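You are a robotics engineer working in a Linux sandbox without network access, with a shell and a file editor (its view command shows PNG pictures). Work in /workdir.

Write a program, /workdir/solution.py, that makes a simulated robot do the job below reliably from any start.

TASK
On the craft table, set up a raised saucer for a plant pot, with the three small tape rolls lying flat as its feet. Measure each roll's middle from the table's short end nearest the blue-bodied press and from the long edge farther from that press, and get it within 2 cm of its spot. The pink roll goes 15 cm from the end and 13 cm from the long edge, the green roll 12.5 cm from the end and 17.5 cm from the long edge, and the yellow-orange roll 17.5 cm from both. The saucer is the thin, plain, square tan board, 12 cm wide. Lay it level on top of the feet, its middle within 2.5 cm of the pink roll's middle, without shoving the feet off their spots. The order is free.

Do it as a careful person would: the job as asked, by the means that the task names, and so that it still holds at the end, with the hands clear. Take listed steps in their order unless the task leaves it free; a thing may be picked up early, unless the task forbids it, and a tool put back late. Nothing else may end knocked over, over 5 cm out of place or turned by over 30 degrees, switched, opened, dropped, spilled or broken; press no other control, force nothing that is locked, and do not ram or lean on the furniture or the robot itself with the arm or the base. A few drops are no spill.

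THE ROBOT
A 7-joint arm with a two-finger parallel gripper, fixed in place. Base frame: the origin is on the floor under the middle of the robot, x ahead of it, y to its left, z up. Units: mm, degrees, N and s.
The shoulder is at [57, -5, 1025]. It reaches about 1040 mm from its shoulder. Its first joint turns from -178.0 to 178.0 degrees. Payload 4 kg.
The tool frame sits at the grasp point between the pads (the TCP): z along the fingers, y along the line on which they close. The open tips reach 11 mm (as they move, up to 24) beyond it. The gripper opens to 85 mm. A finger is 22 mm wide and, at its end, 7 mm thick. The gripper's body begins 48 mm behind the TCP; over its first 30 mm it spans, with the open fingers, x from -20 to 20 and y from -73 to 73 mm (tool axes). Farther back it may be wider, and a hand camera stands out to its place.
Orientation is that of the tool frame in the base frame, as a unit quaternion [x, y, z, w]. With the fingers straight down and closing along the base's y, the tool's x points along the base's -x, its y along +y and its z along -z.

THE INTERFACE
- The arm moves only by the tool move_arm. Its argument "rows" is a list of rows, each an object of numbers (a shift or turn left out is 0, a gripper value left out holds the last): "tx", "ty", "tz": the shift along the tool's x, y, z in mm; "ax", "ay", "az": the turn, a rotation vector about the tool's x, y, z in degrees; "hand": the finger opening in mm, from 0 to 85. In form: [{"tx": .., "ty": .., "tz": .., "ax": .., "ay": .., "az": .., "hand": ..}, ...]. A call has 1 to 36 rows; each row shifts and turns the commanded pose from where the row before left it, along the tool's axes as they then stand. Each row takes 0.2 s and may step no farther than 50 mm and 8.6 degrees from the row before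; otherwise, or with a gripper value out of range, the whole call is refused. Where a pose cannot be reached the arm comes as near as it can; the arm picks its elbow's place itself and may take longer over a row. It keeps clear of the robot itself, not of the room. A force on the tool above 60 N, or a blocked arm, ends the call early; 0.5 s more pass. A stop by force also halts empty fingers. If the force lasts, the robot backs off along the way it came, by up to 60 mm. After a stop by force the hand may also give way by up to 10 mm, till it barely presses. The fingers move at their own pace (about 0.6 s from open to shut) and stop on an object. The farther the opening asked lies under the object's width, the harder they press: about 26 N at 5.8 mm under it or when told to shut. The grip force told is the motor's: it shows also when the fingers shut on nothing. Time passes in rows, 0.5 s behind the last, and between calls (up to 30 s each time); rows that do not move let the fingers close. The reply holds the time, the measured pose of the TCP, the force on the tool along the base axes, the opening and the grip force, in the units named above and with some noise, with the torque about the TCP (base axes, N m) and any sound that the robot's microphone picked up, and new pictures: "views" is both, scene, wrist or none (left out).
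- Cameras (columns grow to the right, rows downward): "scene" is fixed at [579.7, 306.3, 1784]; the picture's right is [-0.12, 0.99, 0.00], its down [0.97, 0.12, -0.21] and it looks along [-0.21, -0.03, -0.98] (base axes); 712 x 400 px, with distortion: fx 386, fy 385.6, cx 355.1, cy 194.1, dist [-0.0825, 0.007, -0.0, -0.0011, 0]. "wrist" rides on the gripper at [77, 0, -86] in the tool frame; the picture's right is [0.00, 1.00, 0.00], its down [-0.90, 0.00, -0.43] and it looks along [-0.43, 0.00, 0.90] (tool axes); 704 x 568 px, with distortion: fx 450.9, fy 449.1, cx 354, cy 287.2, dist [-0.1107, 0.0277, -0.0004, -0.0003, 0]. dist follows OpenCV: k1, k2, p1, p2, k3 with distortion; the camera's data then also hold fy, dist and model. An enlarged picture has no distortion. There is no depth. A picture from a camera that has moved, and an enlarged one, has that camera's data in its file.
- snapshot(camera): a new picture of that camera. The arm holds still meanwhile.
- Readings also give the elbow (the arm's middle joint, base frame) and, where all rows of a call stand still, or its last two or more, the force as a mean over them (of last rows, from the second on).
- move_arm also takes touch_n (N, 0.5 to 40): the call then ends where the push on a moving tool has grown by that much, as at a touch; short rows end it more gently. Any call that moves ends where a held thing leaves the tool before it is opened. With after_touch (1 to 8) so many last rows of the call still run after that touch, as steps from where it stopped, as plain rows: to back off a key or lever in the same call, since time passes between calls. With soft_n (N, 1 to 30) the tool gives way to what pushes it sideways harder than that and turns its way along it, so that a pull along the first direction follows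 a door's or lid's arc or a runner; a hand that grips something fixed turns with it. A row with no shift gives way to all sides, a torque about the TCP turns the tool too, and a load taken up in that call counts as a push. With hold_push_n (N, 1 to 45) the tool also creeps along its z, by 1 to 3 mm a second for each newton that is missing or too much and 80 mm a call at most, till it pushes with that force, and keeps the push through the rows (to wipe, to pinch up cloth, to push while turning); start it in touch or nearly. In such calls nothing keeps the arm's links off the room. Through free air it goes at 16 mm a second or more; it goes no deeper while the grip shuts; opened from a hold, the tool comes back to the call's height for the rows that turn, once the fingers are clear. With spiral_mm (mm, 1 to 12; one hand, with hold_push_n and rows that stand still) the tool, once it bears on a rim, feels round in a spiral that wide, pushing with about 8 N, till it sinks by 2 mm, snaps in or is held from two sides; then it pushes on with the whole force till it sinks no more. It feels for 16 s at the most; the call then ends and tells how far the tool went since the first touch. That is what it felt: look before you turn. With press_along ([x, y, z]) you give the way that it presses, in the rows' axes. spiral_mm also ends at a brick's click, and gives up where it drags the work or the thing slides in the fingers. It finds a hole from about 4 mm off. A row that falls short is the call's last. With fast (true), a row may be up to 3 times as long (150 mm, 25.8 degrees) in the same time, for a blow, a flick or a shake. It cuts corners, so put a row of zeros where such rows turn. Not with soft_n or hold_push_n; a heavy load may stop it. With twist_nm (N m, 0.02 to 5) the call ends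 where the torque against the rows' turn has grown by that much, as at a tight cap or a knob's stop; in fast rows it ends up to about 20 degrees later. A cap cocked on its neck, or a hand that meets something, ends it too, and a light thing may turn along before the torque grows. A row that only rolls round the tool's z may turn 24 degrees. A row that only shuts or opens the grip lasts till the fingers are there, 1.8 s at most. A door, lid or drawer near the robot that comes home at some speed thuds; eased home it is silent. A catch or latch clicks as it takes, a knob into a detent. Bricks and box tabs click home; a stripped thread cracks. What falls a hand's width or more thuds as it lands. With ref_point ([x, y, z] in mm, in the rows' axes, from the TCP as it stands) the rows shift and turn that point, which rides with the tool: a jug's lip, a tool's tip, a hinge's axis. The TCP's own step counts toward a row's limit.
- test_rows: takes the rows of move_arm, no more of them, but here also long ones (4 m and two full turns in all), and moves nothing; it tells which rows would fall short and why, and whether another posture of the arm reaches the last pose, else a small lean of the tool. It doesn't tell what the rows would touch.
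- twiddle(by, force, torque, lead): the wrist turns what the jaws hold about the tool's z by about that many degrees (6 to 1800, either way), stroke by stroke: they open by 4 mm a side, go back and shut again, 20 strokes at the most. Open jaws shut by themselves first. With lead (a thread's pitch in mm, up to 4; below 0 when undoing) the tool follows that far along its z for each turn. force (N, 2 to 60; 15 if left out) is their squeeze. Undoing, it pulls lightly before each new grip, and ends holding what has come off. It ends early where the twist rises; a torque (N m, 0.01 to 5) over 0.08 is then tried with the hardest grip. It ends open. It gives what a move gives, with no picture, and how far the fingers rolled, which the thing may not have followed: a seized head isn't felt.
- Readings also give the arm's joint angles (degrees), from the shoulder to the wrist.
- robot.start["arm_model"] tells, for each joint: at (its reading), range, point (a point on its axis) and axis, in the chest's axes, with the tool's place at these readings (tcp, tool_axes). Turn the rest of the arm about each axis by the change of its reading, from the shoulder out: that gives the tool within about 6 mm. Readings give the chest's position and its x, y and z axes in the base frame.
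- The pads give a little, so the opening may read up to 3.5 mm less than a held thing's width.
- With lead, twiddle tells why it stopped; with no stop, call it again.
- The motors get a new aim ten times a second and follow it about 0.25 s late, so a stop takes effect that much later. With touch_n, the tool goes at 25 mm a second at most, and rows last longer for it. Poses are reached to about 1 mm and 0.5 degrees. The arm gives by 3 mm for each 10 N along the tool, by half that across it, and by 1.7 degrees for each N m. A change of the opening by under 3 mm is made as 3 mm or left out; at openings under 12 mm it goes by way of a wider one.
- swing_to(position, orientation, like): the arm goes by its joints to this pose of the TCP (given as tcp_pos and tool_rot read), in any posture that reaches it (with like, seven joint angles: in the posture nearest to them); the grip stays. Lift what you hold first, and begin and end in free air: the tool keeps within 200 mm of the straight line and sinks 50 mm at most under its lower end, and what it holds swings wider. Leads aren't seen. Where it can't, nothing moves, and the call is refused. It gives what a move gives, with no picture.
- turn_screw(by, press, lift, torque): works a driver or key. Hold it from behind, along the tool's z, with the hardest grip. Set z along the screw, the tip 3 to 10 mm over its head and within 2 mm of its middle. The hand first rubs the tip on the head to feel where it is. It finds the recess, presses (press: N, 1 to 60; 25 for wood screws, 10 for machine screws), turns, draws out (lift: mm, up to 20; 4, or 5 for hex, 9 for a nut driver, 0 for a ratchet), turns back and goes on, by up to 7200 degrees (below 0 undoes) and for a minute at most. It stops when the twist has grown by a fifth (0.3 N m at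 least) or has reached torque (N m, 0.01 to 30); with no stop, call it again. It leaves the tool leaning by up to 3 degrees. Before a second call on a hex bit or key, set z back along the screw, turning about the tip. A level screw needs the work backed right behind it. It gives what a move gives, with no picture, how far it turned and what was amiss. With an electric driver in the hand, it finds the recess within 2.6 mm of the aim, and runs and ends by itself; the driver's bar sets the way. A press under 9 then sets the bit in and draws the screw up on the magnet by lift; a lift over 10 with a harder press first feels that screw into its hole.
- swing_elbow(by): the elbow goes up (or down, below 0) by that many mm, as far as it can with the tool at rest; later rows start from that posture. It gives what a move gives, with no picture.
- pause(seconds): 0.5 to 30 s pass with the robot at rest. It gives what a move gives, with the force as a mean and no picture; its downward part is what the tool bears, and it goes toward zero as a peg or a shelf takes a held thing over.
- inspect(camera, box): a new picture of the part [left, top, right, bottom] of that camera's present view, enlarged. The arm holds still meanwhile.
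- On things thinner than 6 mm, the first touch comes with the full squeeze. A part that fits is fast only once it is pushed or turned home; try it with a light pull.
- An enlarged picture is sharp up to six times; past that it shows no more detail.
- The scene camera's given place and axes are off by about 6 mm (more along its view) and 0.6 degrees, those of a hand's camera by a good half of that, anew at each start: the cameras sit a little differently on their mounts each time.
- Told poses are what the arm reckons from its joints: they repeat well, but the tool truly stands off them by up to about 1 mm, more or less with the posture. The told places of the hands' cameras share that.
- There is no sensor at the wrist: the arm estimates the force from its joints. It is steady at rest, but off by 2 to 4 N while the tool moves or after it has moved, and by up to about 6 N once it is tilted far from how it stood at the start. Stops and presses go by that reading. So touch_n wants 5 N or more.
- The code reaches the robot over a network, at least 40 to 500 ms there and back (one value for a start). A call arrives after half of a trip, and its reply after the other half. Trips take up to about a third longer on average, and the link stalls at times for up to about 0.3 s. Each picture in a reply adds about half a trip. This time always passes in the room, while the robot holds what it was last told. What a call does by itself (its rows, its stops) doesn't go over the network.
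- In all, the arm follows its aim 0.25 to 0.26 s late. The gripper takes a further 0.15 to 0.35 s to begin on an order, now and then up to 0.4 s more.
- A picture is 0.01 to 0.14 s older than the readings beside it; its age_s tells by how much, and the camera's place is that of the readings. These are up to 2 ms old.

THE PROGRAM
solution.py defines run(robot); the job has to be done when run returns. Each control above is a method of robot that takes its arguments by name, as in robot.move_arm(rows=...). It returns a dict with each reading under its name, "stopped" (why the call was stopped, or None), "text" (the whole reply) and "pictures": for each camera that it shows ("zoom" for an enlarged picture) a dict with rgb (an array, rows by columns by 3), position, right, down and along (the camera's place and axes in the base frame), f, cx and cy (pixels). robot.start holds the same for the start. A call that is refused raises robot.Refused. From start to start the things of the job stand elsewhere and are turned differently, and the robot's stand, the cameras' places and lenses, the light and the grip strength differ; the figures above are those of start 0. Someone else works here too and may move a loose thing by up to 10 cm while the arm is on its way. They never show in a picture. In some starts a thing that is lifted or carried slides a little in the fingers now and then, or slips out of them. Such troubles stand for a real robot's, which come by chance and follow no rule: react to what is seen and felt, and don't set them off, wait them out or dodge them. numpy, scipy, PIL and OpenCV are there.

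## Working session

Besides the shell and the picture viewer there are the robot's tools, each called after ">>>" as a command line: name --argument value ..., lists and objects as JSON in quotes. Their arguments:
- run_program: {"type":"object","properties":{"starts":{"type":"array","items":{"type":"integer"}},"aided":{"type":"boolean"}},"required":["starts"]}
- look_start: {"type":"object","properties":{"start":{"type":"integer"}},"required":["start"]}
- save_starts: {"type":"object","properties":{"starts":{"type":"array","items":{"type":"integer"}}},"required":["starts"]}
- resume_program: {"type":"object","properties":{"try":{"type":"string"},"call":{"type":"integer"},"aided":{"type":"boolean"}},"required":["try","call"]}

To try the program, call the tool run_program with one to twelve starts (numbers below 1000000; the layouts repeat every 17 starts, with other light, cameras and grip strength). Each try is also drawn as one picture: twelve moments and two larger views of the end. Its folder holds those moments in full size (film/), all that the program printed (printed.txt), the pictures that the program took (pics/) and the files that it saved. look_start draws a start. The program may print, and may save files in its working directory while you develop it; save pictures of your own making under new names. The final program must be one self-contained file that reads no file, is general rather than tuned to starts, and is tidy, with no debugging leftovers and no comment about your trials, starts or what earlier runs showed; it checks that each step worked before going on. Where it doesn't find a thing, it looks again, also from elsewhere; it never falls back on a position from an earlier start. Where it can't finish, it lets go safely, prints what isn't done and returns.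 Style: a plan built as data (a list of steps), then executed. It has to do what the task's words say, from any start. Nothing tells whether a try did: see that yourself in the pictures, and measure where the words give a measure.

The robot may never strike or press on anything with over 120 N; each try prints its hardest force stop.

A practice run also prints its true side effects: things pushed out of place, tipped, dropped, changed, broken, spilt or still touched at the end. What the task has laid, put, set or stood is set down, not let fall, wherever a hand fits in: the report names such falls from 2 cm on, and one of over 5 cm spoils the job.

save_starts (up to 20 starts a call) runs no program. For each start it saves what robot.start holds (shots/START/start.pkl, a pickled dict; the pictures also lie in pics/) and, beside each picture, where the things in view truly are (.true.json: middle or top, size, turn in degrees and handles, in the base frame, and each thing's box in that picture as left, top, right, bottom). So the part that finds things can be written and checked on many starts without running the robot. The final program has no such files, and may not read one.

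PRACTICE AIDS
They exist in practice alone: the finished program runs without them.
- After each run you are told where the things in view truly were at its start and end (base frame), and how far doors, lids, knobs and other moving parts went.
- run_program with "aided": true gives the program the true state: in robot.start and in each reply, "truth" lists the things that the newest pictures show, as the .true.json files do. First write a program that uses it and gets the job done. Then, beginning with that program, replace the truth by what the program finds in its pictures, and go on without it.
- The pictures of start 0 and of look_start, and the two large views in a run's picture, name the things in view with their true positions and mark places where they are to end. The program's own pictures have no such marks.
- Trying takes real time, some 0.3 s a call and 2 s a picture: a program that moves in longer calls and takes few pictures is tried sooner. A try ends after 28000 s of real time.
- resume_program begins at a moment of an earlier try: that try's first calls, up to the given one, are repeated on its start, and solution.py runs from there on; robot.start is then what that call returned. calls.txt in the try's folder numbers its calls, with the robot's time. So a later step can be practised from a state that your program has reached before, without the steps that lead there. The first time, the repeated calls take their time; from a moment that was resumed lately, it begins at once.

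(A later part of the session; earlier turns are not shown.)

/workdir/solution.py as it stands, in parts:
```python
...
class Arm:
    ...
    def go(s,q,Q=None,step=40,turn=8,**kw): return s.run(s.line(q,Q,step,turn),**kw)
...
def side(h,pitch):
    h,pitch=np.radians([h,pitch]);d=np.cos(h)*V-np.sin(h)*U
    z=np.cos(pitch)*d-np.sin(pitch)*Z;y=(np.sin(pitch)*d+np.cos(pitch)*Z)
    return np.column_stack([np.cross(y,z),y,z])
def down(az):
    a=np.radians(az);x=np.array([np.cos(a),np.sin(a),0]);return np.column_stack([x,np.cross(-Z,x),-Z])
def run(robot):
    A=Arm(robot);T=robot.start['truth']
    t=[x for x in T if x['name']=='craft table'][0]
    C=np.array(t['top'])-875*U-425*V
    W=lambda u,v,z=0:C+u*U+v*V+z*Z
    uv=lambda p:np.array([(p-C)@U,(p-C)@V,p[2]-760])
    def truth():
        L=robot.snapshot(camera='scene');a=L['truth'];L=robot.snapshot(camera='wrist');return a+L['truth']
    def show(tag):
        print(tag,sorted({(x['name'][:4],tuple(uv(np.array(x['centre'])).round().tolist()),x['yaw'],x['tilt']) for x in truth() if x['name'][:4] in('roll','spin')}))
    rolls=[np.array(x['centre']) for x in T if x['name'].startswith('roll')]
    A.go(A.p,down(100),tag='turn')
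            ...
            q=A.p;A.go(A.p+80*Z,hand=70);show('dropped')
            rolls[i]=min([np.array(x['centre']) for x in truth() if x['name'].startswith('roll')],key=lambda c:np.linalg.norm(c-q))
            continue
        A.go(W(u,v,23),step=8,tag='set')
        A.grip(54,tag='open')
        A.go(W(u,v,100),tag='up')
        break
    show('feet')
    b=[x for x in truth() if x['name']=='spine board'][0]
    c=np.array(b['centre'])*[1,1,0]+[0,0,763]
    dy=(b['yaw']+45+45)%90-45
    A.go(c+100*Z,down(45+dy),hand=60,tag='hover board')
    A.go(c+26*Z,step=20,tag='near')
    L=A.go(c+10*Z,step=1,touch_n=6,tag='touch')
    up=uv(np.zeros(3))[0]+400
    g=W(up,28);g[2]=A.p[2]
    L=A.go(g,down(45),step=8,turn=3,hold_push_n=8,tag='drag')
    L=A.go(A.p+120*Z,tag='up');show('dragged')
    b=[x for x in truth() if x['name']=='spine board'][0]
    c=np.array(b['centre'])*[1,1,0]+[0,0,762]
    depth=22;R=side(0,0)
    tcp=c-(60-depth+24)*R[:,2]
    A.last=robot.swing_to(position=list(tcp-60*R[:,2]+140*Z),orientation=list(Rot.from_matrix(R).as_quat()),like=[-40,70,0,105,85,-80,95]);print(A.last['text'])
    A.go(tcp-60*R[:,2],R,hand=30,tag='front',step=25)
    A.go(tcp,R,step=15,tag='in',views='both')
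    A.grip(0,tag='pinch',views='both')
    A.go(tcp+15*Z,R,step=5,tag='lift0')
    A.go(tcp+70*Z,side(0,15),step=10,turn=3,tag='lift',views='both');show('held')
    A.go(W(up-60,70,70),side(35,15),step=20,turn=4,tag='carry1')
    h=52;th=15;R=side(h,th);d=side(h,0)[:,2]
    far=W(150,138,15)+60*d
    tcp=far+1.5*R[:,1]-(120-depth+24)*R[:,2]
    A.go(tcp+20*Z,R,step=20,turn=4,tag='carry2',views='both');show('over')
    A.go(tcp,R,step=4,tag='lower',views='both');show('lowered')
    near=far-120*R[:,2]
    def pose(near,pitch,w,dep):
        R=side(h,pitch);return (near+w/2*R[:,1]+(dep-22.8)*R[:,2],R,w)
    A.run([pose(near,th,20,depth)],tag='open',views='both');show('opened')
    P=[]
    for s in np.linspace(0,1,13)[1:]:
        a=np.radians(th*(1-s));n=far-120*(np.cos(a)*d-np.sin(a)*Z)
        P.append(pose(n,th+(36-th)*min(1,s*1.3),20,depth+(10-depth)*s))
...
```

>>> run_program --starts '[0]' --aided true

```text
start 0: the program ran to its end; ended at 120 s after 65 calls; force stops 0; side effects: none; picture: runs/004_start0/film.png
truly, at the start (base frame, mm): roll of washi tape middle [407.0, 361.0, 767.0], turned 45.0 degrees; craft table top [940.0, 269.0, 760.0], turned -45.0 degrees; roll of washi tape middle [236.0, 450.0, 767.0], turned 40.0 degrees; roll of washi tape middle [564.0, 374.0, 767.0], turned -139.0 degrees; spine board middle [675.0, 95.0, 761.0], turned 174.0 degrees
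truly, at the end (base frame, mm): roll of washi tape middle [219.0, 573.0, 767.0], turned 46.0 degrees; roll of washi tape middle [233.0, 622.0, 767.0], turned 129.0 degrees; roll of washi tape middle [269.0, 587.0, 767.0], turned -54.0 degrees; spine board middle [509.0, 292.0, 761.0], turned 175.0 degrees; pocket journal middle [473.0, 672.0, 767.0], turned -48.0 degrees; pocket journal middle [389.0, 771.0, 767.0], turned -41.0 degrees; pocket journal middle [573.0, 587.0, 767.0], turned -43.0 degrees; pulp coaster middle [650.0, 439.0, 761.0], turned -45.0 degrees
[-0.8  0.5 -0.2] 0.4 p [568.4  -1.3 761.8] F [1.3, -6.2, -3.5] w 29.4 0.0 q [-43, 84, -7, 106, 86, -83, 100] 
pinch t 79.5 err [ 0.3 -1.1  0. ] 0.0 p [568.7  -2.4 761.8] F [1.5, -6.2, -3.8] w 2.8 20.7 q [-43, 84, -7, 106, 86, -83, 100] 
lift0 t 81.1 err [-0.3  0.3  0.2] 0.4 p [568.9  -1.5 777.2] F [1.7, -5.4, -4.8] w 2.8 20.8 q [-43, 82, -7, 108, 86, -84, 100] 
lift t 83.0 err [ 0.1 -0.1 -0.1] 0.4 p [569.3  -1.9 831.9] F [1.4, -4.3, -3.7] w 2.8 20.5 q [-39, 62, -4, 119, 81, -72, 92] 
held [('roll', (125.0, 175.0, 7.0), 129.0, 0), ('roll', (150.0, 130.0, 7.0), 46.0, 0), ('roll', (176.0, 175.0, 7.0), -54.0, 0), ('spin', (804.0, 32.0, 56.0), 140.0, 15)]
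carry1 t 86.1 err [ 0.   0.5 -0.7] 0.5 p [593.9 113.6 829.3] F [1.8, -5.1, -3.9] w 2.8 20.9 q [-24, 66, -5, 89, 109, -77, 64] 
carry2 t 88.5 err [ 242.6 -273.4    1.5] 11.3 p [474.  248.3 829.5] F [2.5, -3.9, -3.3] w 0.0 21.1 q [-16, 63, -12, 113, 98, -65, 84] stopped in row 10: the held thing left the tool; the commanded pose is now the measured one
over [('roll', (125.0, 175.0, 7.0), 129.0, 0), ('roll', (150.0, 130.0, 7.0), 46.0, 0), ('roll', (176.0, 175.0, 7.0), -54.0, 0), ('spin', (554.0, 137.0, 1.0), 175.0, 0)]
lower t 109.6 err [-0.9 -0.1  0.5] 0.3 p [230.5 521.6 808.5] F [0.9, -6.0, -4.1] w 0.0 21.2 q [24, 73, -29, 127, 48, -62, 122] 
lowered [('roll', (125.0, 175.0, 7.0), 129.0, 0), ('roll', (150.0, 130.0, 7.0), 46.0, 0), ('roll', (176.0, 175.0, 7.0), -54.0, 0), ('spin', (554.0, 137.0, 1.0), 175.0, 0)]
open t 111.7 err [ 1.   0.3 -0.1] 0.4 p [232.  525.3 815.8] F [1.2, -4.9, -4.0] w 20.1 0.0 q [24, 72, -30, 128, 46, -62, 122] 
opened [('roll', (125.0, 175.0, 7.0), 129.0, 0), ('roll', (150.0, 130.0, 7.0), 46.0, 0), ('roll', (176.0, 175.0, 7.0), -54.0, 0), ('spin', (554.0, 137.0, 1.0), 175.0, 0)]
pivot t 115.4 err [-0.1 -0.4  0.1] 0.3 p [232.2 514.3 790.7] F [2.4, -2.5, -3.7] w 20.1 0.1 q [32, 57, -28, 127, 32, -39, 114] 
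pivoted [('roll', (125.0, 175.0, 7.0), 129.0, 0), ('roll', (150.0, 130.0, 7.0), 46.0, 0), ('roll', (176.0, 175.0, 7.0), -54.0, 0), ('spin', (554.0, 137.0, 1.0), 175.0, 0)]
out t 117.9 err [-0.1  0.2  0.2] 0.0 p [235.1 489.7 790.9] F [3.1, -3.6, -2.5] w 20.1 0.0 q [29, 56, -27, 130, 34, -41, 115] 
away t 119.3 err [-1.1 -0.1  0.6] 0.4 p [236.4 469.7 891.5] F [1.6, -4.8, -2.0] w 20.1 0.2 q [18, 40, -39, 132, 41, -27, 101] 
end [('roll', (125.0, 175.0, 7.0), 129.0, 0), ('roll', (150.0, 130.0, 7.0), 46.0, 0), ('roll', (176.0, 175.0, 7.0), -54.0, 0), ('spin', (554.0, 137.0, 1.0), 175.0, 0)]
```

```bash
cd /workdir; grep -E "^(carry|grip|drop|feet|drag|front|in |joint a)" runs/004_start0/printed.txt | cut -c1-220; cat runs/004_start0/calls.txt | tail -32 | tr '\n' ';'
```

```text
grip t 8.9 err [0.4 0.4 0.2] 0.3 p [236.8 450.8 783.2] F [0.0, 0.6, -1.1] w 41.5 25.6 q [54, 45, -23, 98, 24, 42, -44] 
carry t 14.2 err [-0.1  0.6  0. ] 0.2 p [232.8 623.2 805. ] F [-0.7, 0.4, -1.4] w 41.5 25.8 q [59, 66, -44, 54, 41, 73, 40] 
grip t 26.0 err [-0.1  0.  -0.4] 0.2 p [564.6 373.2 782.7] F [0.6, 0.9, -0.5] w 41.9 25.8 q [25, 60, -26, 62, 26, 62, -7] 
carry t 31.6 err [-0.   0.2 -0.8] 0.1 p [268.2 587.4 804.2] F [1.2, 1.1, -1.1] w 41.5 25.3 q [53, 63, -44, 62, 42, 70, 41] 
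grip t 42.2 err [0.  0.3 0.2] 0.1 p [406.1 362.3 782.6] F [1.2, 1.0, 0.5] w 41.9 25.7 q [31, 47, -25, 94, 26, 45, -23] 
carry t 47.0 err [-0.3 -0.8  0.8] 0.2 p [218.5 572.3 805.8] F [1.2, 0.4, -1.0] w 41.9 26.3 q [63, 54, -24, 71, 23, 60, -44] 
feet [('roll', (125.0, 175.0, 7.0), 129.0, 0), ('roll', (150.0, 130.0, 7.0), 46.0, 0), ('roll', (176.0, 175.0, 7.0), -54.0, 0), ('spin', (811.0, 115.0, 1.0), 174.0, 0)]
drag t 63.5 err [ 2.9  1.3 -0.6] 0.8 p [609.5  42.2 781.2] F [2.6, 1.9, 5.7] w 60.8 1.2 q [-10, 52, -26, 83, 27, 50, 21] 
dragged [('roll', (125.0, 175.0, 7.0), 129.0, 0), ('roll', (150.0, 130.0, 7.0), 46.0, 0), ('roll', (176.0, 175.0, 7.0), -54.0, 0), ('spin', (804.0, 33.0, 1.0), 140.0, 0)]
joint angles: [-49.1, 62.9, -3.0, 119.2, 92.7, -87.1, 92.1]
front t 76.2 err [-0.3  0.1 -0.2] 0.3 p [526.4 -44.2 761.8] F [2.1, -5.5, -4.0] w 29.4 0.1 q [-49, 84, -2, 107, 93, -87, 101] 
in t 77.9 err [-0.8  0.5 -0.2] 0.4 p [568.4  -1.3 761.8] F [1.3, -6.2, -3.5] w 29.4 0.0 q [-43, 84, -7, 106, 86, -83, 100] 
carry1 t 86.1 err [ 0.   0.5 -0.7] 0.5 p [593.9 113.6 829.3] F [1.8, -5.1, -3.9] w 2.8 20.9 q [-24, 66, -5, 89, 109, -77, 64] 
carry2 t 88.5 err [ 242.6 -273.4    1.5] 11.3 p [474.  248.3 829.5] F [2.5, -3.9, -3.3] w 0.0 21.1 q [-16, 63, -12, 113, 98, -65, 84] stopped in row 10: the held thing left the tool; the commanded pose is now the measure
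34 64.8 s move_arm;35 64.9 s snapshot;36 65.1 s snapshot;37 65.4 s snapshot;38 65.6 s snapshot;39 74.4 s swing_to;40 76.2 s move_arm;41 77.9 s move_arm;42 79.5 s move_arm;43 81.1 s move_arm;44 83.0 s move_arm;45 83.3 s snapshot;46 83.6 s snapshot;47 86.1 s move_arm;48 88.5 s move_arm;49 88.9 s snapshot;50 89.1 s snapshot;51 97.1 s move_arm;52 105.0 s move_arm;53 109.6 s move_arm;54 110.0 s snapshot;55 110.2 s snapshot;56 111.7 s move_arm;57 112.0 s snapshot;58 112.2 s snapshot;59 115.4 s move_arm;60 115.7 s snapshot;61 115.9 s snapshot;62 117.9 s move_arm;63 119.3 s move_arm;64 119.6 s snapshot;65 119.9 s snapshot;
```

```bash
cd /workdir; python3 - <<'E'
s=open('solution.py').read()
a=s.index("    b=[x for x in truth() if x['name']=='spine board'][0]")
b=s.index("    A.go(tcp,R,step=4,tag='lower'")
body=s[a:b]
body=body.replace("    A.go(W(up-60,70,70),side(35,15),step=20,turn=4,tag='carry1')\n","    L=A.go(W(up-60,70,70),side(35,15),step=20,turn=4,tag='carry1')\n    if L['stopped']: back();continue\n")
body=body.replace("    A.go(tcp+20*Z,R,step=20,turn=4,tag='carry2',views='both');show('over')\n","    L=A.go(tcp+20*Z,R,step=20,turn=4,tag='carry2');show('over')\n    if L['stopped']: back();continue\n    break\n")
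body=body.replace(",views='both'","")
body="    def back():\n        A.go(A.p+150*Z,tag='rise');A.last=robot.swing_to(position=list(W(600,100,200)),orientation=list(Rot.from_matrix(down(45)).as_quat()),like=[10,40,0,80,0,60,-20]);show('dropped')\n    for k in range(4):\n"+''.join('    '+l+'\n' for l in body.splitlines())
s=s[:a]+body+s[b:]
s=s.replace("    t=[x for x in T if x['name']=='craft table'][0]\n","    t=[x for x in T if x['name']=='craft table'][0]\n")
open('solution.py','w').write(s)
E
cp solution.py exp1.py
```

```text
(no output)
```

>>> run_program --starts '[0,2,8,10]' --aided true

```text
start 0: the program ran to its end; ended at 105 s after 63 calls; force stops 1, the hardest at 60 N; side effects: none; picture: runs/005_start0/film.png
truly, at the start (base frame, mm): roll of washi tape middle [407.0, 361.0, 767.0], turned 45.0 degrees; craft table top [940.0, 269.0, 760.0], turned -45.0 degrees; roll of washi tape middle [236.0, 450.0, 767.0], turned 40.0 degrees; roll of washi tape middle [564.0, 374.0, 767.0], turned -139.0 degrees; spine board middle [675.0, 95.0, 761.0], turned 174.0 degrees
truly, at the end (base frame, mm): roll of washi tape middle [525.0, 418.0, 767.0], turned -148.0 degrees; spine board middle [222.0, 589.0, 776.0], turned -171.0 degrees; pocket journal middle [473.0, 672.0, 767.0], turned -48.0 degrees; pocket journal middle [389.0, 771.0, 767.0], turned -41.0 degrees; pocket journal middle [573.0, 587.0, 767.0], turned -43.0 degrees; pulp coaster middle [650.0, 439.0, 761.0], turned -45.0 degrees
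 the hardest at 60 N
front t 76.2 err [-0.4  0.7 -0.2] 0.2 p [523.3 -43.6 761.8] F [2.0, -5.4, -4.1] w 29.4 0.1 q [-49, 84, -2, 107, 93, -88, 101] 
in t 77.7 err [ 0.4  0.  -0.3] 0.2 p [566.6  -1.8 761.7] F [1.6, -5.7, -3.4] w 29.4 0.1 q [-43, 84, -7, 106, 86, -84, 101] 
pinch t 79.1 err [-0.2  0.   0.1] 0.1 p [566.4  -1.8 761.8] F [1.8, -5.8, -3.5] w 2.8 20.8 q [-43, 84, -7, 106, 86, -84, 101] 
lift0 t 80.6 err [ 0.2 -0.4  0. ] 0.3 p [566.4  -2.2 777. ] F [0.6, -5.6, -4.9] w 2.8 20.8 q [-44, 82, -7, 108, 86, -84, 100] 
lift t 82.4 err [-0.5 -0.7  0.5] 0.4 p [565.7  -2.5 832.5] F [3.1, -4.3, -2.7] w 2.8 21.2 q [-39, 61, -3, 120, 81, -72, 91] 
held [('roll', (125.0, 175.0, 7.0), 129.0, 0), ('roll', (150.0, 131.0, 7.0), 46.0, 0), ('roll', (476.0, 237.0, 7.0), -148.0, 0), ('spin', (802.0, 28.0, 57.0), 137.0, 15)]
carry1 t 85.3 err [-0.3  1.  -0.4] 0.3 p [593.6 114.1 829.6] F [3.5, -4.9, -5.1] w 2.8 20.7 q [-24, 66, -5, 89, 109, -77, 64] 
carry2 t 91.6 err [0.4 0.  0.2] 0.4 p [231.8 521.7 828.2] F [3.2, -5.2, -3.2] w 2.8 21.0 q [24, 70, -29, 129, 46, -62, 121] 
over [('roll', (125.0, 175.0, 7.0), 129.0, 0), ('roll', (150.0, 131.0, 7.0), 46.0, 0), ('roll', (476.0, 237.0, 7.0), -148.0, 0), ('spin', (145.0, 143.0, 50.0), -171.0, 15), ('spin', (145.0, 143.0, 51.0), -171.0, 15)]
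lower t 93.9 err [-0.1 -0.1 -0. ] 0.4 p [231.3 521.6 808. ] F [2.1, -4.5, -3.4] w 2.8 20.7 q [24, 73, -28, 127, 48, -63, 122] 
lowered [('roll', (125.0, 175.0, 7.0), 129.0, 0), ('roll', (150.0, 131.0, 7.0), 46.0, 0), ('roll', (476.0, 237.0, 7.0), -148.0, 0), ('spin', (144.0, 142.0, 31.0), -171.0, 15)]
open t 95.9 err [0.1 0.2 0.2] 0.3 p [231.1 525.2 816.1] F [1.6, -3.5, -3.5] w 20.1 0.0 q [25, 71, -29, 128, 46, -62, 121] 
opened [('roll', (125.0, 175.0, 7.0), 129.0, 0), ('roll', (150.0, 131.0, 7.0), 46.0, 0), ('roll', (476.0, 237.0, 7.0), -148.0, 0), ('spin', (142.0, 144.0, 30.0), -170.0, 15), ('spin', (142.0, 144.0, 30.0), -169.0, 16)]
pivot t 99.6 err [-0.4 -0.1  0.2] 0.3 p [231.9 514.6 790.8] F [2.2, -3.2, -3.0] w 20.1 0.1 q [33, 56, -27, 127, 32, -39, 113] 
pivoted [('roll', (476.0, 237.0, 7.0), -148.0, 0), ('spin', (141.0, 144.0, 16.0), -171.0, 0)]
out t 102.2 err [ 0.2 -0.2  0.3] 0.2 p [235.1 489.6 791.1] F [2.0, -3.5, -3.1] w 20.1 0.1 q [30, 56, -26, 130, 34, -41, 114] 
away t 104.2 err [ 0.1  0.4 -0.9] 0.0 p [237.6 470.1 890.2] F [2.9, -4.8, -2.8] w 20.1 0.2 q [19, 40, -38, 132, 42, -28, 100] 
end [('roll', (476.0, 237.0, 7.0), -148.0, 0), ('spin', (141.0, 144.0, 16.0), -171.0, 0)]

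start 2: the program ran to its end; ended at 109 s after 63 calls; force stops 0; side effects: none; picture: runs/005_start2/film.png
truly, at the start (base frame, mm): roll of washi tape middle [413.0, 504.0, 767.0], turned 128.0 degrees; craft table top [976.0, 304.0, 760.0], turned -45.0 degrees; roll of washi tape middle [537.0, 482.0, 767.0], turned -44.0 degrees; roll of washi tape middle [469.0, 289.0, 767.0], turned -45.0 degrees; spine board middle [748.0, 173.0, 761.0], turned 33.0 degrees; pulp coaster middle [686.0, 474.0, 761.0], turned -45.0 degrees
truly, at the end (base frame, mm): craft table top [976.0, 304.0, 760.0], turned -45.0 degrees; roll of washi tape middle [459.0, 354.0, 767.0], turned -46.0 degrees; spine board middle [260.0, 615.0, 776.0], turned 97.0 degrees; pocket journal middle [509.0, 707.0, 767.0], turned -48.0 degrees; pocket journal middle [424.0, 806.0, 767.0], turned -41.0 degrees; pocket journal middle [608.0, 622.0, 767.0], turned -43.0 degrees; pulp coaster middle [686.0, 474.0, 761.0], turned -45.0 degrees
truly, parts that move: wax melter tap lever turns from 0 (shut) to 22 (open) degrees: -0 at the start, -0 to -0 on the way, -0 at the end
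, 0.1, 1024.8]
chest axes: [[1.0, 0.0, 0.0], [0.0, 1.0, 0.0], [0.0, 0.0, 1.0]]
front t 79.0 err [-0.3  0.4 -0.1] 0.1 p [557.4  -7.9 761.9] F [-1.7, -0.1, 0.2] w 30.0 0.1 q [-46, 84, -8, 107, 88, -83, 101] 
in t 80.5 err [-0.1  0.2  0.4] 0.2 p [600.1  34.4 762.4] F [-1.8, -1.9, 0.3] w 30.0 0.1 q [-40, 85, -12, 105, 82, -79, 101] 
pinch t 82.1 err [ 1.  -0.6 -0.2] 0.1 p [601.1  33.8 762.2] F [-1.6, -1.3, -0.1] w 2.8 18.3 q [-40, 85, -12, 105, 82, -79, 101] 
lift0 t 83.4 err [-0.4 -0.2  0. ] 0.4 p [599.8  34.  777. ] F [-0.6, -1.2, -1.5] w 2.8 18.0 q [-40, 83, -13, 106, 82, -78, 100] 
lift t 85.3 err [-1.1  0.3  0.3] 0.1 p [599.1  34.5 832.3] F [-2.7, -0.5, -2.5] w 2.8 17.9 q [-37, 62, -11, 118, 76, -66, 92] 
held [('roll', (125.0, 175.0, 7.0), 46.0, 0), ('roll', (150.0, 130.0, 7.0), 127.0, 0), ('roll', (474.0, 95.0, 7.0), -46.0, 0), ('spin', (799.0, 28.0, 55.0), 45.0, 15)]
carry1 t 88.4 err [ 0.1  0.  -0.4] 0.3 p [629.5 148.6 829.6] F [-1.8, -1.7, 1.1] w 2.8 17.5 q [-22, 68, -10, 84, 109, -72, 60] 
carry2 t 94.7 err [-0.   0.   2.1] 0.6 p [267.4 556.7 830.1] F [-1.2, -2.7, -0.1] w 2.8 18.5 q [23, 69, -32, 120, 49, -54, 115] 
over [('roll', (125.0, 175.0, 7.0), 46.0, 0), ('roll', (150.0, 130.0, 7.0), 127.0, 0), ('roll', (474.0, 95.0, 7.0), -46.0, 0), ('spin', (148.0, 139.0, 54.0), 97.0, 15)]
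lower t 97.3 err [ 0.3 -0.1  0.4] 0.4 p [267.7 556.6 808.4] F [-2.0, -0.6, 3.7] w 2.8 17.9 q [23, 72, -31, 118, 51, -54, 115] 
lowered [('roll', (125.0, 175.0, 7.0), 46.0, 0), ('roll', (125.0, 175.0, 8.0), 46.0, 0), ('roll', (150.0, 130.0, 7.0), 127.0, 0), ('roll', (474.0, 95.0, 7.0), -46.0, 0), ('spin', (148.0, 139.0, 32.0), 97.0, 15)]
open t 99.5 err [ 0.2 -1.  -0.3] 0.4 p [267.2 559.  815.6] F [-1.6, -0.6, 1.9] w 20.0 0.6 q [24, 71, -31, 119, 49, -54, 114] 
opened [('roll', (125.0, 175.0, 7.0), 46.0, 0), ('roll', (150.0, 130.0, 7.0), 127.0, 0), ('roll', (474.0, 95.0, 7.0), -46.0, 0), ('spin', (147.0, 139.0, 31.0), 97.0, 14)]
pivot t 103.5 err [-0.1  0.1  0.5] 0.2 p [268.2 549.8 791.1] F [-2.5, -0.8, 0.6] w 20.0 0.1 q [31, 58, -29, 117, 39, -31, 106] 
pivoted [('roll', (474.0, 95.0, 7.0), -46.0, 0), ('spin', (149.0, 139.0, 16.0), 97.0, 0)]
out t 106.3 err [0.2 0.4 0.3] 0.0 p [271.4 525.4 791.4] F [-2.6, -0.9, 0.3] w 20.0 0.0 q [28, 57, -29, 120, 41, -33, 107] 
away t 107.8 err [ 0.1 -0.2 -0.5] 0.3 p [273.9 505.3 890.9] F [-1.5, -2.3, -0.6] w 20.0 0.1 q [17, 44, -42, 123, 49, -20, 94] 
end [('roll', (474.0, 95.0, 7.0), -46.0, 0), ('spin', (149.0, 139.0, 16.0), 97.0, 0)]

start 8: the program ran to its end; ended at 111 s after 63 calls; force stops 0; side effects: none; picture: runs/005_start8/film.png
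truly, at the start (base frame, mm): roll of washi tape middle [510.0, 263.0, 767.0], turned -46.0 degrees; craft table top [976.0, 163.0, 760.0], turned -45.0 degrees; roll of washi tape middle [404.0, 357.0, 767.0], turned 45.0 degrees; roll of washi tape middle [441.0, 181.0, 767.0], turned -129.0 degrees; spine board middle [714.0, 164.0, 761.0], turned 136.0 degrees
truly, at the end (base frame, mm): craft table top [976.0, 163.0, 760.0], turned -45.0 degrees; roll of washi tape middle [305.0, 481.0, 767.0], turned -39.0 degrees; spine board middle [260.0, 475.0, 776.0], turned -173.0 degrees; pocket journal middle [509.0, 566.0, 767.0], turned -48.0 degrees; pocket journal middle [424.0, 665.0, 767.0], turned -41.0 degrees; pocket journal middle [608.0, 481.0, 767.0], turned -43.0 degrees; pulp coaster middle [686.0, 333.0, 761.0], turned -45.0 degrees
1.5, 119.1, 99.9, -90.8, 92.3]
elbow: [274.9, -306.1, 1216.9]
chest position: [-0.0, -0.0, 1024.7]
chest axes: [[1.0, 0.0, 0.0], [0.0, 1.0, 0.0], [0.0, 0.0, 1.0]]
front t 79.5 err [-0.1  1.2 -1.3] 0.5 p [486.6 -77.1 760.7] F [2.8, 1.0, 0.4] w 29.9 0.1 q [-54, 84, 1, 107, 99, -90, 100] 
in t 81.3 err [-0.9 -0.2  0.7] 0.3 p [528.3 -36.  762.7] F [3.1, 0.0, -0.2] w 29.9 0.0 q [-49, 84, -4, 107, 93, -86, 102] 
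pinch t 82.8 err [-0.1 -0.3  0. ] 0.0 p [528.2 -36.3 762.7] F [3.1, 0.2, -0.5] w 2.7 19.7 q [-49, 84, -4, 108, 93, -86, 102] 
lift0 t 84.2 err [1.2 0.3 0.8] 0.5 p [530.4 -35.5 777.8] F [2.6, -0.1, -0.3] w 2.7 20.5 q [-49, 82, -4, 109, 93, -86, 100] 
lift t 86.2 err [-1.1 -0.1 -0.7] 0.3 p [528.1 -35.9 831.3] F [4.0, -0.5, -0.9] w 2.7 19.6 q [-44, 62, 0, 121, 88, -75, 93] 
held [('roll', (124.0, 176.0, 7.0), 135.0, 0), ('roll', (149.0, 130.0, 7.0), -46.0, 0), ('roll', (176.0, 175.0, 7.0), -39.0, 0), ('spin', (699.0, 28.0, 55.0), 135.0, 15)]
carry1 t 89.6 err [0.9 0.3 0.8] 0.1 p [559.8  78.4 830.8] F [1.1, -2.1, -2.0] w 2.7 20.2 q [-28, 65, -3, 93, 112, -80, 68] 
carry2 t 95.1 err [-2.1 -1.8  0.4] 0.2 p [265.3 413.9 828.4] F [1.2, -1.4, -3.1] w 2.7 20.0 q [7, 69, -23, 135, 66, -61, 120] 
over [('roll', (124.0, 176.0, 7.0), 135.0, 0), ('roll', (149.0, 130.0, 7.0), -46.0, 0), ('roll', (176.0, 175.0, 7.0), -39.0, 0), ('spin', (147.0, 137.0, 52.0), -173.0, 15)]
lower t 97.9 err [0.8 0.5 0.1] 0.2 p [268.2 416.2 808.1] F [1.4, -1.5, -3.2] w 2.7 19.9 q [8, 72, -21, 133, 66, -62, 121] 
lowered [('roll', (124.0, 176.0, 7.0), 135.0, 0), ('roll', (149.0, 130.0, 7.0), -46.0, 0), ('roll', (176.0, 175.0, 7.0), -39.0, 0), ('spin', (147.0, 140.0, 32.0), -173.0, 15)]
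open t 100.5 err [ 0.1 -0.4 -0.2] 0.4 p [267.1 418.6 815.7] F [1.0, -2.1, -4.0] w 20.1 0.5 q [8, 71, -22, 134, 66, -62, 120] 
opened [('roll', (124.0, 176.0, 7.0), 135.0, 0), ('roll', (149.0, 130.0, 7.0), -46.0, 0), ('roll', (176.0, 175.0, 7.0), -39.0, 0), ('spin', (147.0, 141.0, 31.0), -174.0, 14)]
pivot t 104.8 err [ 0.2  0.1 -0.3] 0.4 p [268.5 408.8 790.3] F [0.3, -1.5, -1.5] w 20.1 0.1 q [18, 55, -21, 136, 50, -44, 112] 
pivoted [('spin', (148.0, 139.0, 16.0), -173.0, 0)]
out t 108.0 err [-0.4 -0.1  0.6] 0.0 p [271.1 383.9 790.9] F [0.8, -1.6, -2.8] w 20.1 0.0 q [14, 55, -20, 138, 54, -45, 113] 
away t 109.6 err [-0.   0.2  0.5] 0.2 p [273.5 364.2 891.4] F [0.0, -1.8, -3.1] w 20.1 0.0 q [-1, 37, -36, 139, 71, -31, 88] 
end [('roll', (176.0, 175.0, 7.0), -39.0, 0), ('spin', (148.0, 139.0, 16.0), -173.0, 0)]

start 10: the program ran to its end; ended at 113 s after 73 calls; force stops 0; side effects: none; picture: runs/005_start10/film.png
truly, at the start (base frame, mm): roll of washi tape middle [617.0, 201.0, 767.0], turned 41.0 degrees; craft table top [976.0, 163.0, 760.0], turned -45.0 degrees; roll of washi tape middle [463.0, 308.0, 767.0], turned -43.0 degrees; roll of washi tape middle [302.0, 377.0, 767.0], turned -135.0 degrees; spine board middle [600.0, 15.0, 761.0], turned 25.0 degrees; pocket journal middle [509.0, 566.0, 767.0], turned -48.0 degrees; pocket journal middle [424.0, 665.0, 767.0], turned -41.0 degrees; pocket journal middle [608.0, 481.0, 767.0], turned -43.0 degrees
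truly, at the end (base frame, mm): craft table top [976.0, 163.0, 760.0], turned -45.0 degrees; roll of washi tape middle [302.0, 482.0, 767.0], turned -56.0 degrees; spine board middle [259.0, 476.0, 776.0], turned 94.0 degrees; pocket journal middle [509.0, 566.0, 767.0], turned -48.0 degrees; pocket journal middle [424.0, 665.0, 767.0], turned -41.0 degrees; pocket journal middle [608.0, 481.0, 767.0], turned -43.0 degrees; pulp coaster middle [686.0, 333.0, 761.0], turned -45.0 degrees
.0, 1.1, 118.7, 100.0, -90.7, 91.9]
elbow: [274.1, -308.1, 1215.9]
chest position: [-0.1, -0.0, 1024.9]
chest axes: [[1.0, 0.0, 0.0], [0.0, 1.0, 0.0], [0.0, 0.0, 1.0]]
front t 84.3 err [-0.4 -0.  -0.4] 0.2 p [487.3 -80.3 761.6] F [-2.2, -2.5, -0.2] w 29.9 0.0 q [-55, 84, 1, 106, 100, -89, 100] 
in t 86.0 err [0.  0.5 0.4] 0.3 p [530.2 -37.3 762.4] F [-1.9, -2.5, -1.2] w 29.9 0.0 q [-48, 84, -3, 107, 92, -86, 101] 
pinch t 87.5 err [-0.3 -0.2  0. ] 0.0 p [529.9 -37.5 762.4] F [-1.8, -2.5, -1.3] w 2.9 18.3 q [-48, 84, -3, 107, 92, -86, 101] 
lift0 t 88.8 err [1.  0.  0.5] 0.4 p [531.2 -37.8 777.5] F [-0.3, -2.7, -1.9] w 2.9 18.0 q [-49, 82, -4, 109, 92, -86, 100] 
lift t 90.7 err [-0.7 -0.4 -0.1] 0.4 p [529.5 -38.2 831.9] F [-1.3, 0.0, -2.8] w 2.9 18.3 q [-44, 62, 0, 120, 89, -75, 92] 
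held [('roll', (123.0, 174.0, 7.0), 48.0, 0), ('roll', (150.0, 129.0, 7.0), 40.0, 0), ('roll', (173.0, 174.0, 7.0), -56.0, 0), ('spin', (702.0, 27.0, 56.0), 42.0, 15)]
carry1 t 93.8 err [-0.1  0.  -0.5] 0.3 p [558.8  78.1 829.5] F [-2.2, -2.3, -1.7] w 2.9 18.1 q [-27, 65, -2, 94, 111, -80, 68] 
carry2 t 99.1 err [-1.5 -1.3  1.4] 0.5 p [265.9 414.4 829.4] F [-0.9, -2.7, -0.8] w 2.9 17.9 q [7, 69, -22, 135, 66, -61, 119] 
over [('roll', (123.0, 174.0, 7.0), 48.0, 0), ('roll', (150.0, 129.0, 7.0), 40.0, 0), ('roll', (173.0, 174.0, 7.0), -56.0, 0), ('spin', (147.0, 137.0, 53.0), 94.0, 15)]
lower t 101.6 err [ 1.  -0.1  0.2] 0.1 p [268.4 415.6 808.2] F [-1.3, 0.1, 0.8] w 2.9 18.3 q [8, 73, -22, 133, 66, -62, 121] 
lowered [('roll', (123.0, 174.0, 7.0), 48.0, 0), ('roll', (150.0, 129.0, 7.0), 40.0, 0), ('roll', (173.0, 174.0, 7.0), -56.0, 0), ('spin', (149.0, 140.0, 32.0), 93.0, 15)]
open t 103.8 err [-0.  -0.3 -0. ] 0.1 p [267.  418.7 815.9] F [-0.3, -0.9, -1.0] w 20.2 0.3 q [8, 71, -22, 134, 65, -62, 120] 
opened [('roll', (123.0, 175.0, 7.0), 48.0, 0), ('roll', (150.0, 129.0, 7.0), 40.0, 0), ('roll', (173.0, 174.0, 7.0), -56.0, 0), ('spin', (146.0, 140.0, 32.0), 94.0, 15)]
pivot t 107.7 err [-0.4  0.4 -0. ] 0.1 p [267.9 409.1 790.6] F [1.2, -2.5, -1.0] w 20.2 0.0 q [18, 55, -21, 135, 51, -44, 112] 
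pivoted [('spin', (147.0, 139.0, 16.0), 94.0, 0)]
out t 110.4 err [-0.2 -0.1  0.4] 0.1 p [270.7 384.2 791. ] F [-0.2, -0.6, -1.5] w 20.2 0.0 q [14, 55, -20, 137, 55, -44, 112] 
away t 111.7 err [0.1 0.1 1.1] 0.4 p [273.2 364.4 892.1] F [-0.7, -1.1, -1.5] w 20.2 0.1 q [-1, 37, -36, 138, 73, -31, 87] 
end [('roll', (173.0, 174.0, 7.0), -56.0, 0), ('spin', (147.0, 139.0, 16.0), 94.0, 0)]
```

```bash
cd /workdir; for n in 0 2 10; do echo == $n; grep -E "^(carry |grip|lift t [0-5]|set|drop|feet|drag)|stopped" runs/005_start$n/printed.txt | sed -E 's/q \[[^]]*\]//; s/; the commanded.*//' | cut -c1-190; done; grep -B3 -A3 "60 N" runs/005_start0/printed.txt | cut -c1-250
```

```text
== 0
grip t 8.9 err [0.4 0.4 0.2] 0.3 p [236.8 450.8 783.2] F [0.0, 0.6, -1.1] w 41.5 25.6  
carry t 14.2 err [-0.1  0.6  0. ] 0.2 p [232.8 623.2 805. ] F [-0.7, 0.4, -1.4] w 41.5 25.8  
set t 15.4 err [ 0.4 -0.1  0.3] 0.0 p [233.3 622.5 783.3] F [1.2, 1.5, -0.9] w 41.5 25.6  
grip t 25.1 err [ 0.9 -0.4  1. ] 0.3 p [563.6 376.6 790.1] F [0.5, 0.0, -0.7] w 35.6 0.0  stopped in row 1: the force on the tool passed its limit at 60 N (the readings are from after the st
lift t 26.1 err [ 1.1 -0.5  0.3] 0.2 p [565.1 373.5 805.3] F [0.9, 1.0, -1.7] w 36.0 0.0  
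carry t 31.4 err [ 0.6 -0.3 -0.8] 0.3 p [268.8 586.9 804.2] F [-0.6, 1.6, -1.5] w 36.0 0.1  
set t 32.6 err [-0.2 -0.1  0.1] 0.1 p [268.  587.1 783.1] F [0.5, 0.7, 0.3] w 36.0 0.1  
grip t 41.2 err [0.2 0.  0.5] 0.0 p [406.8 360.2 782.6] F [0.7, 0.0, -1.0] w 41.9 25.5  
lift t 42.3 err [0.1 0.5 0.4] 0.0 p [407.1 361.5 805.4] F [1.4, 0.5, -1.6] w 41.9 25.3  
carry t 45.4 err [-0.6 -0.1 -0.3] 0.3 p [218.2 573.  804.7] F [0.8, 0.5, -0.6] w 41.9 26.1  
set t 46.6 err [0.1 0.2 0. ] 0.0 p [218.9 573.3 783. ] F [1.5, 0.5, -0.8] w 41.9 26.1  
feet [('roll', (125.0, 175.0, 7.0), 129.0, 0), ('roll', (150.0, 131.0, 7.0), 46.0, 0), ('roll', (476.0, 237.0, 7.0), -148.0, 0), ('spin', (811.0, 115.0, 1.0), 174.0, 0)]
touch t 59.2 err [ 1.6  0.3 10.8] 0.4 p [676.6  95.3 783.8] F [-0.8, 1.1, 1.9] w 50.8 0.4  stopped in row 15: the force on the tool changed by as much as was asked
drag t 63.2 err [ 1.1  1.3 -1.3] 0.1 p [607.7  42.2 782.5] F [0.8, 1.6, 13.5] w 57.7 7.6  
up t 64.4 err [ -1.8  -1.3 -45.5] 0.1 p [605.9  40.9 857. ] F [0.6, 0.0, -0.3] w 60.8 0.1  stopped in row 3: the held thing left the tool
dragged [('roll', (125.0, 175.0, 7.0), 129.0, 0), ('roll', (150.0, 131.0, 7.0), 46.0, 0), ('roll', (476.0, 237.0, 7.0), -148.0, 0), ('spin', (802.0, 31.0, 1.0), 137.0, 0)]
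== 2
grip t 8.2 err [-0.1  0.   0.3] 0.0 p [537.6 481.2 783.4] F [-0.7, 0.5, 0.5] w 42.0 23.4  
carry t 13.6 err [-0.3 -0.3 -1. ] 0.3 p [268.6 657.3 804. ] F [-1.0, 0.4, -0.4] w 42.0 22.6  
set t 14.9 err [0.4 0.7 0.2] 0.2 p [269.3 658.3 783.2] F [-1.8, 0.6, 2.1] w 42.0 22.6  
grip t 25.0 err [0.3 0.  0.9] 0.1 p [470.1 289.5 784.1] F [-1.6, 0.7, 2.5] w 30.8 0.0  
lift t 26.1 err [-0.2 -0.3 -1.1] 0.1 p [468.8 288.7 803.9] F [-1.6, 0.0, -0.2] w 30.8 0.0  
carry t 30.4 err [-1.1 -0.6 -1.1] 0.3 p [303.1 621.6 803.9] F [-0.6, -1.3, 0.5] w 30.8 0.1  
set t 31.7 err [0.5 0.1 1.3] 0.4 p [304.7 622.3 784.3] F [-0.1, -0.3, 3.8] w 30.8 0.1  
grip t 41.0 err [ 0.  -0.2  0.5] 0.2 p [413.  504.  783.2] F [0.0, -0.3, 1.7] w 41.6 21.4  
lift t 42.1 err [0.2 0.9 0.2] 0.0 p [413.2 504.9 805.2] F [-1.8, -1.1, -0.6] w 41.6 21.4  
carry t 45.1 err [ 0.7 -0.5  0.1] 0.2 p [255.5 607.6 805.1] F [-1.2, 0.5, -0.6] w 41.6 21.5  
set t 46.5 err [-0.5  0.1  0.4] 0.0 p [254.3 608.2 783.4] F [-0.9, 0.9, 1.4] w 41.6 21.5  
feet [('roll', (125.0, 175.0, 7.0), 46.0, 0), ('roll', (150.0, 130.0, 7.0), 127.0, 0), ('roll', (474.0, 95.0, 7.0), -46.0, 0), ('spin', (806.0, 171.0, 1.0), 33.0, 0)]
touch t 59.2 err [-0.2  0.1  9.6] 0.2 p [747.8 173.1 782.6] F [-2.9, -0.7, 0.4] w 60.4 0.3  stopped in row 12: the force on the tool changed by as much as was asked
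drag t 64.2 err [1.1 1.5 0.6] 0.4 p [643.2  77.9 783.2] F [-2.0, 1.7, 9.4] w 55.5 4.5  
dragged [('roll', (125.0, 175.0, 7.0), 46.0, 0), ('roll', (150.0, 130.0, 7.0), 127.0, 0), ('roll', (474.0, 95.0, 7.0), -46.0, 0), ('spin', (800.0, 30.0, 1.0), 45.0, 0)]
== 10
grip t 8.1 err [-0.2  0.2  0.1] 0.1 p [461.7 307.2 783.1] F [-0.2, -0.5, -0.6] w 42.1 23.2  
carry t 13.5 err [-0.2  0.1  0.1] 0.3 p [268.7 516.7 805.1] F [2.0, -0.8, -1.0] w 42.1 22.5  
set t 14.8 err [ 0.3 -0.2  0.2] 0.2 p [269.2 516.4 783.2] F [0.8, -0.4, -0.1] w 42.1 22.9  
grip t 23.4 err [0.  0.2 0.4] 0.0 p [302.3 377.7 783.5] F [0.4, -0.4, 0.8] w 42.1 23.0  
lift t 24.5 err [ 0.2 -1.  -0.3] 0.1 p [302.2 376.  804.7] F [1.7, -0.1, -2.7] w 42.1 22.2  
carry t 25.9 err [ -0.6 -81.6  -0.8] 69.9 p [303.6 399.6 804.2] F [1.7, -0.5, -1.5] w 31.0 0.2  stopped in row 5: the held thing left the tool
dropped [('roll', (123.0, 174.0, 7.0), 48.0, 0), ('roll', (241.0, 105.0, 7.0), -144.0, 0), ('roll', (594.0, 198.0, 7.0), 41.0, 0), ('spin', (714.0, 54.0, 1.0), 25.0, 0)]
grip t 32.6 err [0.  0.2 0. ] 0.0 p [300.5 385.2 783.6] F [1.0, -0.2, -0.7] w 41.0 21.7  
lift t 33.8 err [ 0.3 -0.3  0.1] 0.1 p [301.3 384.7 805.1] F [0.9, 0.4, -1.4] w 41.0 22.1  
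carry t 38.0 err [ 0.9 -0.3 -0.1] 0.3 p [305.1 480.9 804.9] F [0.1, -0.1, -1.7] w 41.0 22.3  
set t 39.3 err [-0.3  0.4  0.5] 0.1 p [303.9 481.6 783.5] F [0.6, -0.3, -0.3] w 41.0 21.9  
grip t 49.3 err [ 0.2 -0.2  0.3] 0.0 p [617.1 200.5 782.8] F [-0.5, 0.5, 2.3] w 41.8 22.3  
lift t 50.4 err [-0.3 -0.2 -0.8] 0.0 p [616.7 200.8 804.2] F [0.0, 0.2, -1.7] w 41.8 22.5  
carry t 54.7 err [-0.2 -0.1 -1.7] 0.3 p [254.6 467.  803.3] F [0.3, -0.9, -0.9] w 41.8 22.9  
set t 56.0 err [-0.2  0.1 -0.1] 0.2 p [254.6 467.2 782.9] F [0.6, 0.3, 0.6] w 41.8 22.8  
feet [('roll', (123.0, 174.0, 7.0), 48.0, 0), ('roll', (150.0, 129.0, 7.0), 40.0, 0), ('roll', (173.0, 174.0, 7.0), -56.0, 0), ('spin', (714.0, 54.0, 1.0), 25.0, 0)]
touch t 68.4 err [ 0.4 -0.8  8.8] 0.0 p [600.4  14.2 781.8] F [0.5, -0.3, 0.0] w 60.8 0.8  stopped in row 14: the force on the tool changed by as much as was asked
drag t 71.0 err [ 2.   1.9 -0.7] 0.6 p [573.6   7.8 781.1] F [2.2, 1.0, 6.0] w 60.8 1.5  
dragged [('roll', (123.0, 174.0, 7.0), 48.0, 0), ('roll', (150.0, 129.0, 7.0), 40.0, 0), ('roll', (173.0, 174.0, 7.0), -56.0, 0), ('spin', (702.0, 30.0, 1.0), 41.0, 0)]
up t 18.5 err [ 0.4 -1.2 -0.7] 0.1 p [233.3 621.4 859.3] F [-0.6, 1.8, -0.5] w 54.2 0.1 q [59, 62, -44, 51, 38, 78, 42] 
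hover t 22.3 err [-1.7 -0.1  1.4] 0.5 p [562.3 373.9 861.4] F [1.3, 0.7, -0.6] w 70.4 0.0 q [25, 55, -29, 58, 24, 71, -6] 
down t 23.8 err [-1.3  3.   6.1] 0.5 p [562.7 377.  789.1] F [-2.3, 0.5, 9.2] w 72.5 4.3 q [25, 60, -27, 62, 26, 63, -6] 
grip t 25.1 err [ 0.9 -0.4  1. ] 0.3 p [563.6 376.6 790.1] F [0.5, 0.0, -0.7] w 35.6 0.0 q [25, 60, -27, 62, 25, 63, -6] stopped in row 1: the force on the tool passed its limit at 60 N (the readings are from after the stop); the commanded pose is no
lift t 26.1 err [ 1.1 -0.5  0.3] 0.2 p [565.1 373.5 805.3] F [0.9, 1.0, -1.7] w 36.0 0.0 q [24, 59, -27, 62, 25, 64, -6] 
carry t 31.4 err [ 0.6 -0.3 -0.8] 0.3 p [268.8 586.9 804.2] F [-0.6, 1.6, -1.5] w 36.0 0.1 q [53, 63, -44, 62, 41, 70, 42] 
set t 32.6 err [-0.2 -0.1  0.1] 0.1 p [268.  587.1 783.1] F [0.5, 0.7, 0.3] w 36.0 0.1 q [53, 64, -43, 62, 41, 67, 42] 
--
elbow: [298.0, -289.0, 1215.9]
chest position: [0.2, 0.0, 1024.8]
chest axes: [[1.0, 0.0, 0.0], [0.0, 1.0, 0.0], [0.0, 0.0, 1.0]]
stops so far: 1, the hardest at 60 N
front t 76.2 err [-0.4  0.7 -0.2] 0.2 p [523.3 -43.6 761.8] F [2.0, -5.4, -4.1] w 29.4 0.1 q [-49, 84, -2, 107, 93, -88, 101] 
in t 77.7 err [ 0.4  0.  -0.3] 0.2 p [566.6  -1.8 761.7] F [1.6, -5.7, -3.4] w 29.4 0.1 q [-43, 84, -7, 106, 86, -84, 101] 
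pinch t 79.1 err [-0.2  0.   0.1] 0.1 p [566.4  -1.8 761.8] F [1.8, -5.8, -3.5] w 2.8 20.8 q [-43, 84, -7, 106, 86, -84, 101] 
```

>>> save_starts --starts '[100,101,102,103,104,105,106,107,108,109,110,111,112,113,114,115,116,117,118,119]'

```text
shots/100: start.pkl, pics/000_scene.true.json, pics/000_wrist.true.json
shots/101: start.pkl, pics/000_scene.true.json, pics/000_wrist.true.json
shots/102: start.pkl, pics/000_scene.true.json, pics/000_wrist.true.json
shots/103: start.pkl, pics/000_scene.true.json, pics/000_wrist.true.json
shots/104: start.pkl, pics/000_scene.true.json, pics/000_wrist.true.json
shots/105: start.pkl, pics/000_scene.true.json, pics/000_wrist.true.json
shots/106: start.pkl, pics/000_scene.true.json, pics/000_wrist.true.json
shots/107: start.pkl, pics/000_scene.true.json, pics/000_wrist.true.json
shots/108: start.pkl, pics/000_scene.true.json, pics/000_wrist.true.json
shots/109: start.pkl, pics/000_scene.true.json, pics/000_wrist.true.json
shots/110: start.pkl, pics/000_scene.true.json, pics/000_wrist.true.json
shots/111: start.pkl, pics/000_scene.true.json, pics/000_wrist.true.json
shots/112: start.pkl, pics/000_scene.true.json, pics/000_wrist.true.json
shots/113: start.pkl, pics/000_scene.true.json, pics/000_wrist.true.json
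shots/114: start.pkl, pics/000_scene.true.json, pics/000_wrist.true.json
shots/115: start.pkl, pics/000_scene.true.json, pics/000_wrist.true.json
shots/116: start.pkl, pics/000_scene.true.json, pics/000_wrist.true.json
shots/117: start.pkl, pics/000_scene.true.json, pics/000_wrist.true.json
shots/118: start.pkl, pics/000_scene.true.json, pics/000_wrist.true.json
shots/119: start.pkl, pics/000_scene.true.json, pics/000_wrist.true.json
```

>>> save_starts --starts '[120,121,122,123,124,125,126,127,128,129,130,131,132,133,134,135,136,137,138,139]'

```text
shots/120: start.pkl, pics/000_scene.true.json, pics/000_wrist.true.json
shots/121: start.pkl, pics/000_scene.true.json, pics/000_wrist.true.json
shots/122: start.pkl, pics/000_scene.true.json, pics/000_wrist.true.json
shots/123: start.pkl, pics/000_scene.true.json, pics/000_wrist.true.json
shots/124: start.pkl, pics/000_scene.true.json, pics/000_wrist.true.json
shots/125: start.pkl, pics/000_scene.true.json, pics/000_wrist.true.json
shots/126: start.pkl, pics/000_scene.true.json, pics/000_wrist.true.json
shots/127: start.pkl, pics/000_scene.true.json, pics/000_wrist.true.json
shots/128: start.pkl, pics/000_scene.true.json, pics/000_wrist.true.json
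shots/129: start.pkl, pics/000_scene.true.json, pics/000_wrist.true.json
shots/130: start.pkl, pics/000_scene.true.json, pics/000_wrist.true.json
shots/131: start.pkl, pics/000_scene.true.json, pics/000_wrist.true.json
shots/132: start.pkl, pics/000_scene.true.json, pics/000_wrist.true.json
shots/133: start.pkl, pics/000_scene.true.json, pics/000_wrist.true.json
shots/134: start.pkl, pics/000_scene.true.json, pics/000_wrist.true.json
shots/135: start.pkl, pics/000_scene.true.json, pics/000_wrist.true.json
shots/136: start.pkl, pics/000_scene.true.json, pics/000_wrist.true.json
shots/137: start.pkl, pics/000_scene.true.json, pics/000_wrist.true.json
shots/138: start.pkl, pics/000_scene.true.json, pics/000_wrist.true.json
shots/139: start.pkl, pics/000_scene.true.json, pics/000_wrist.true.json
```

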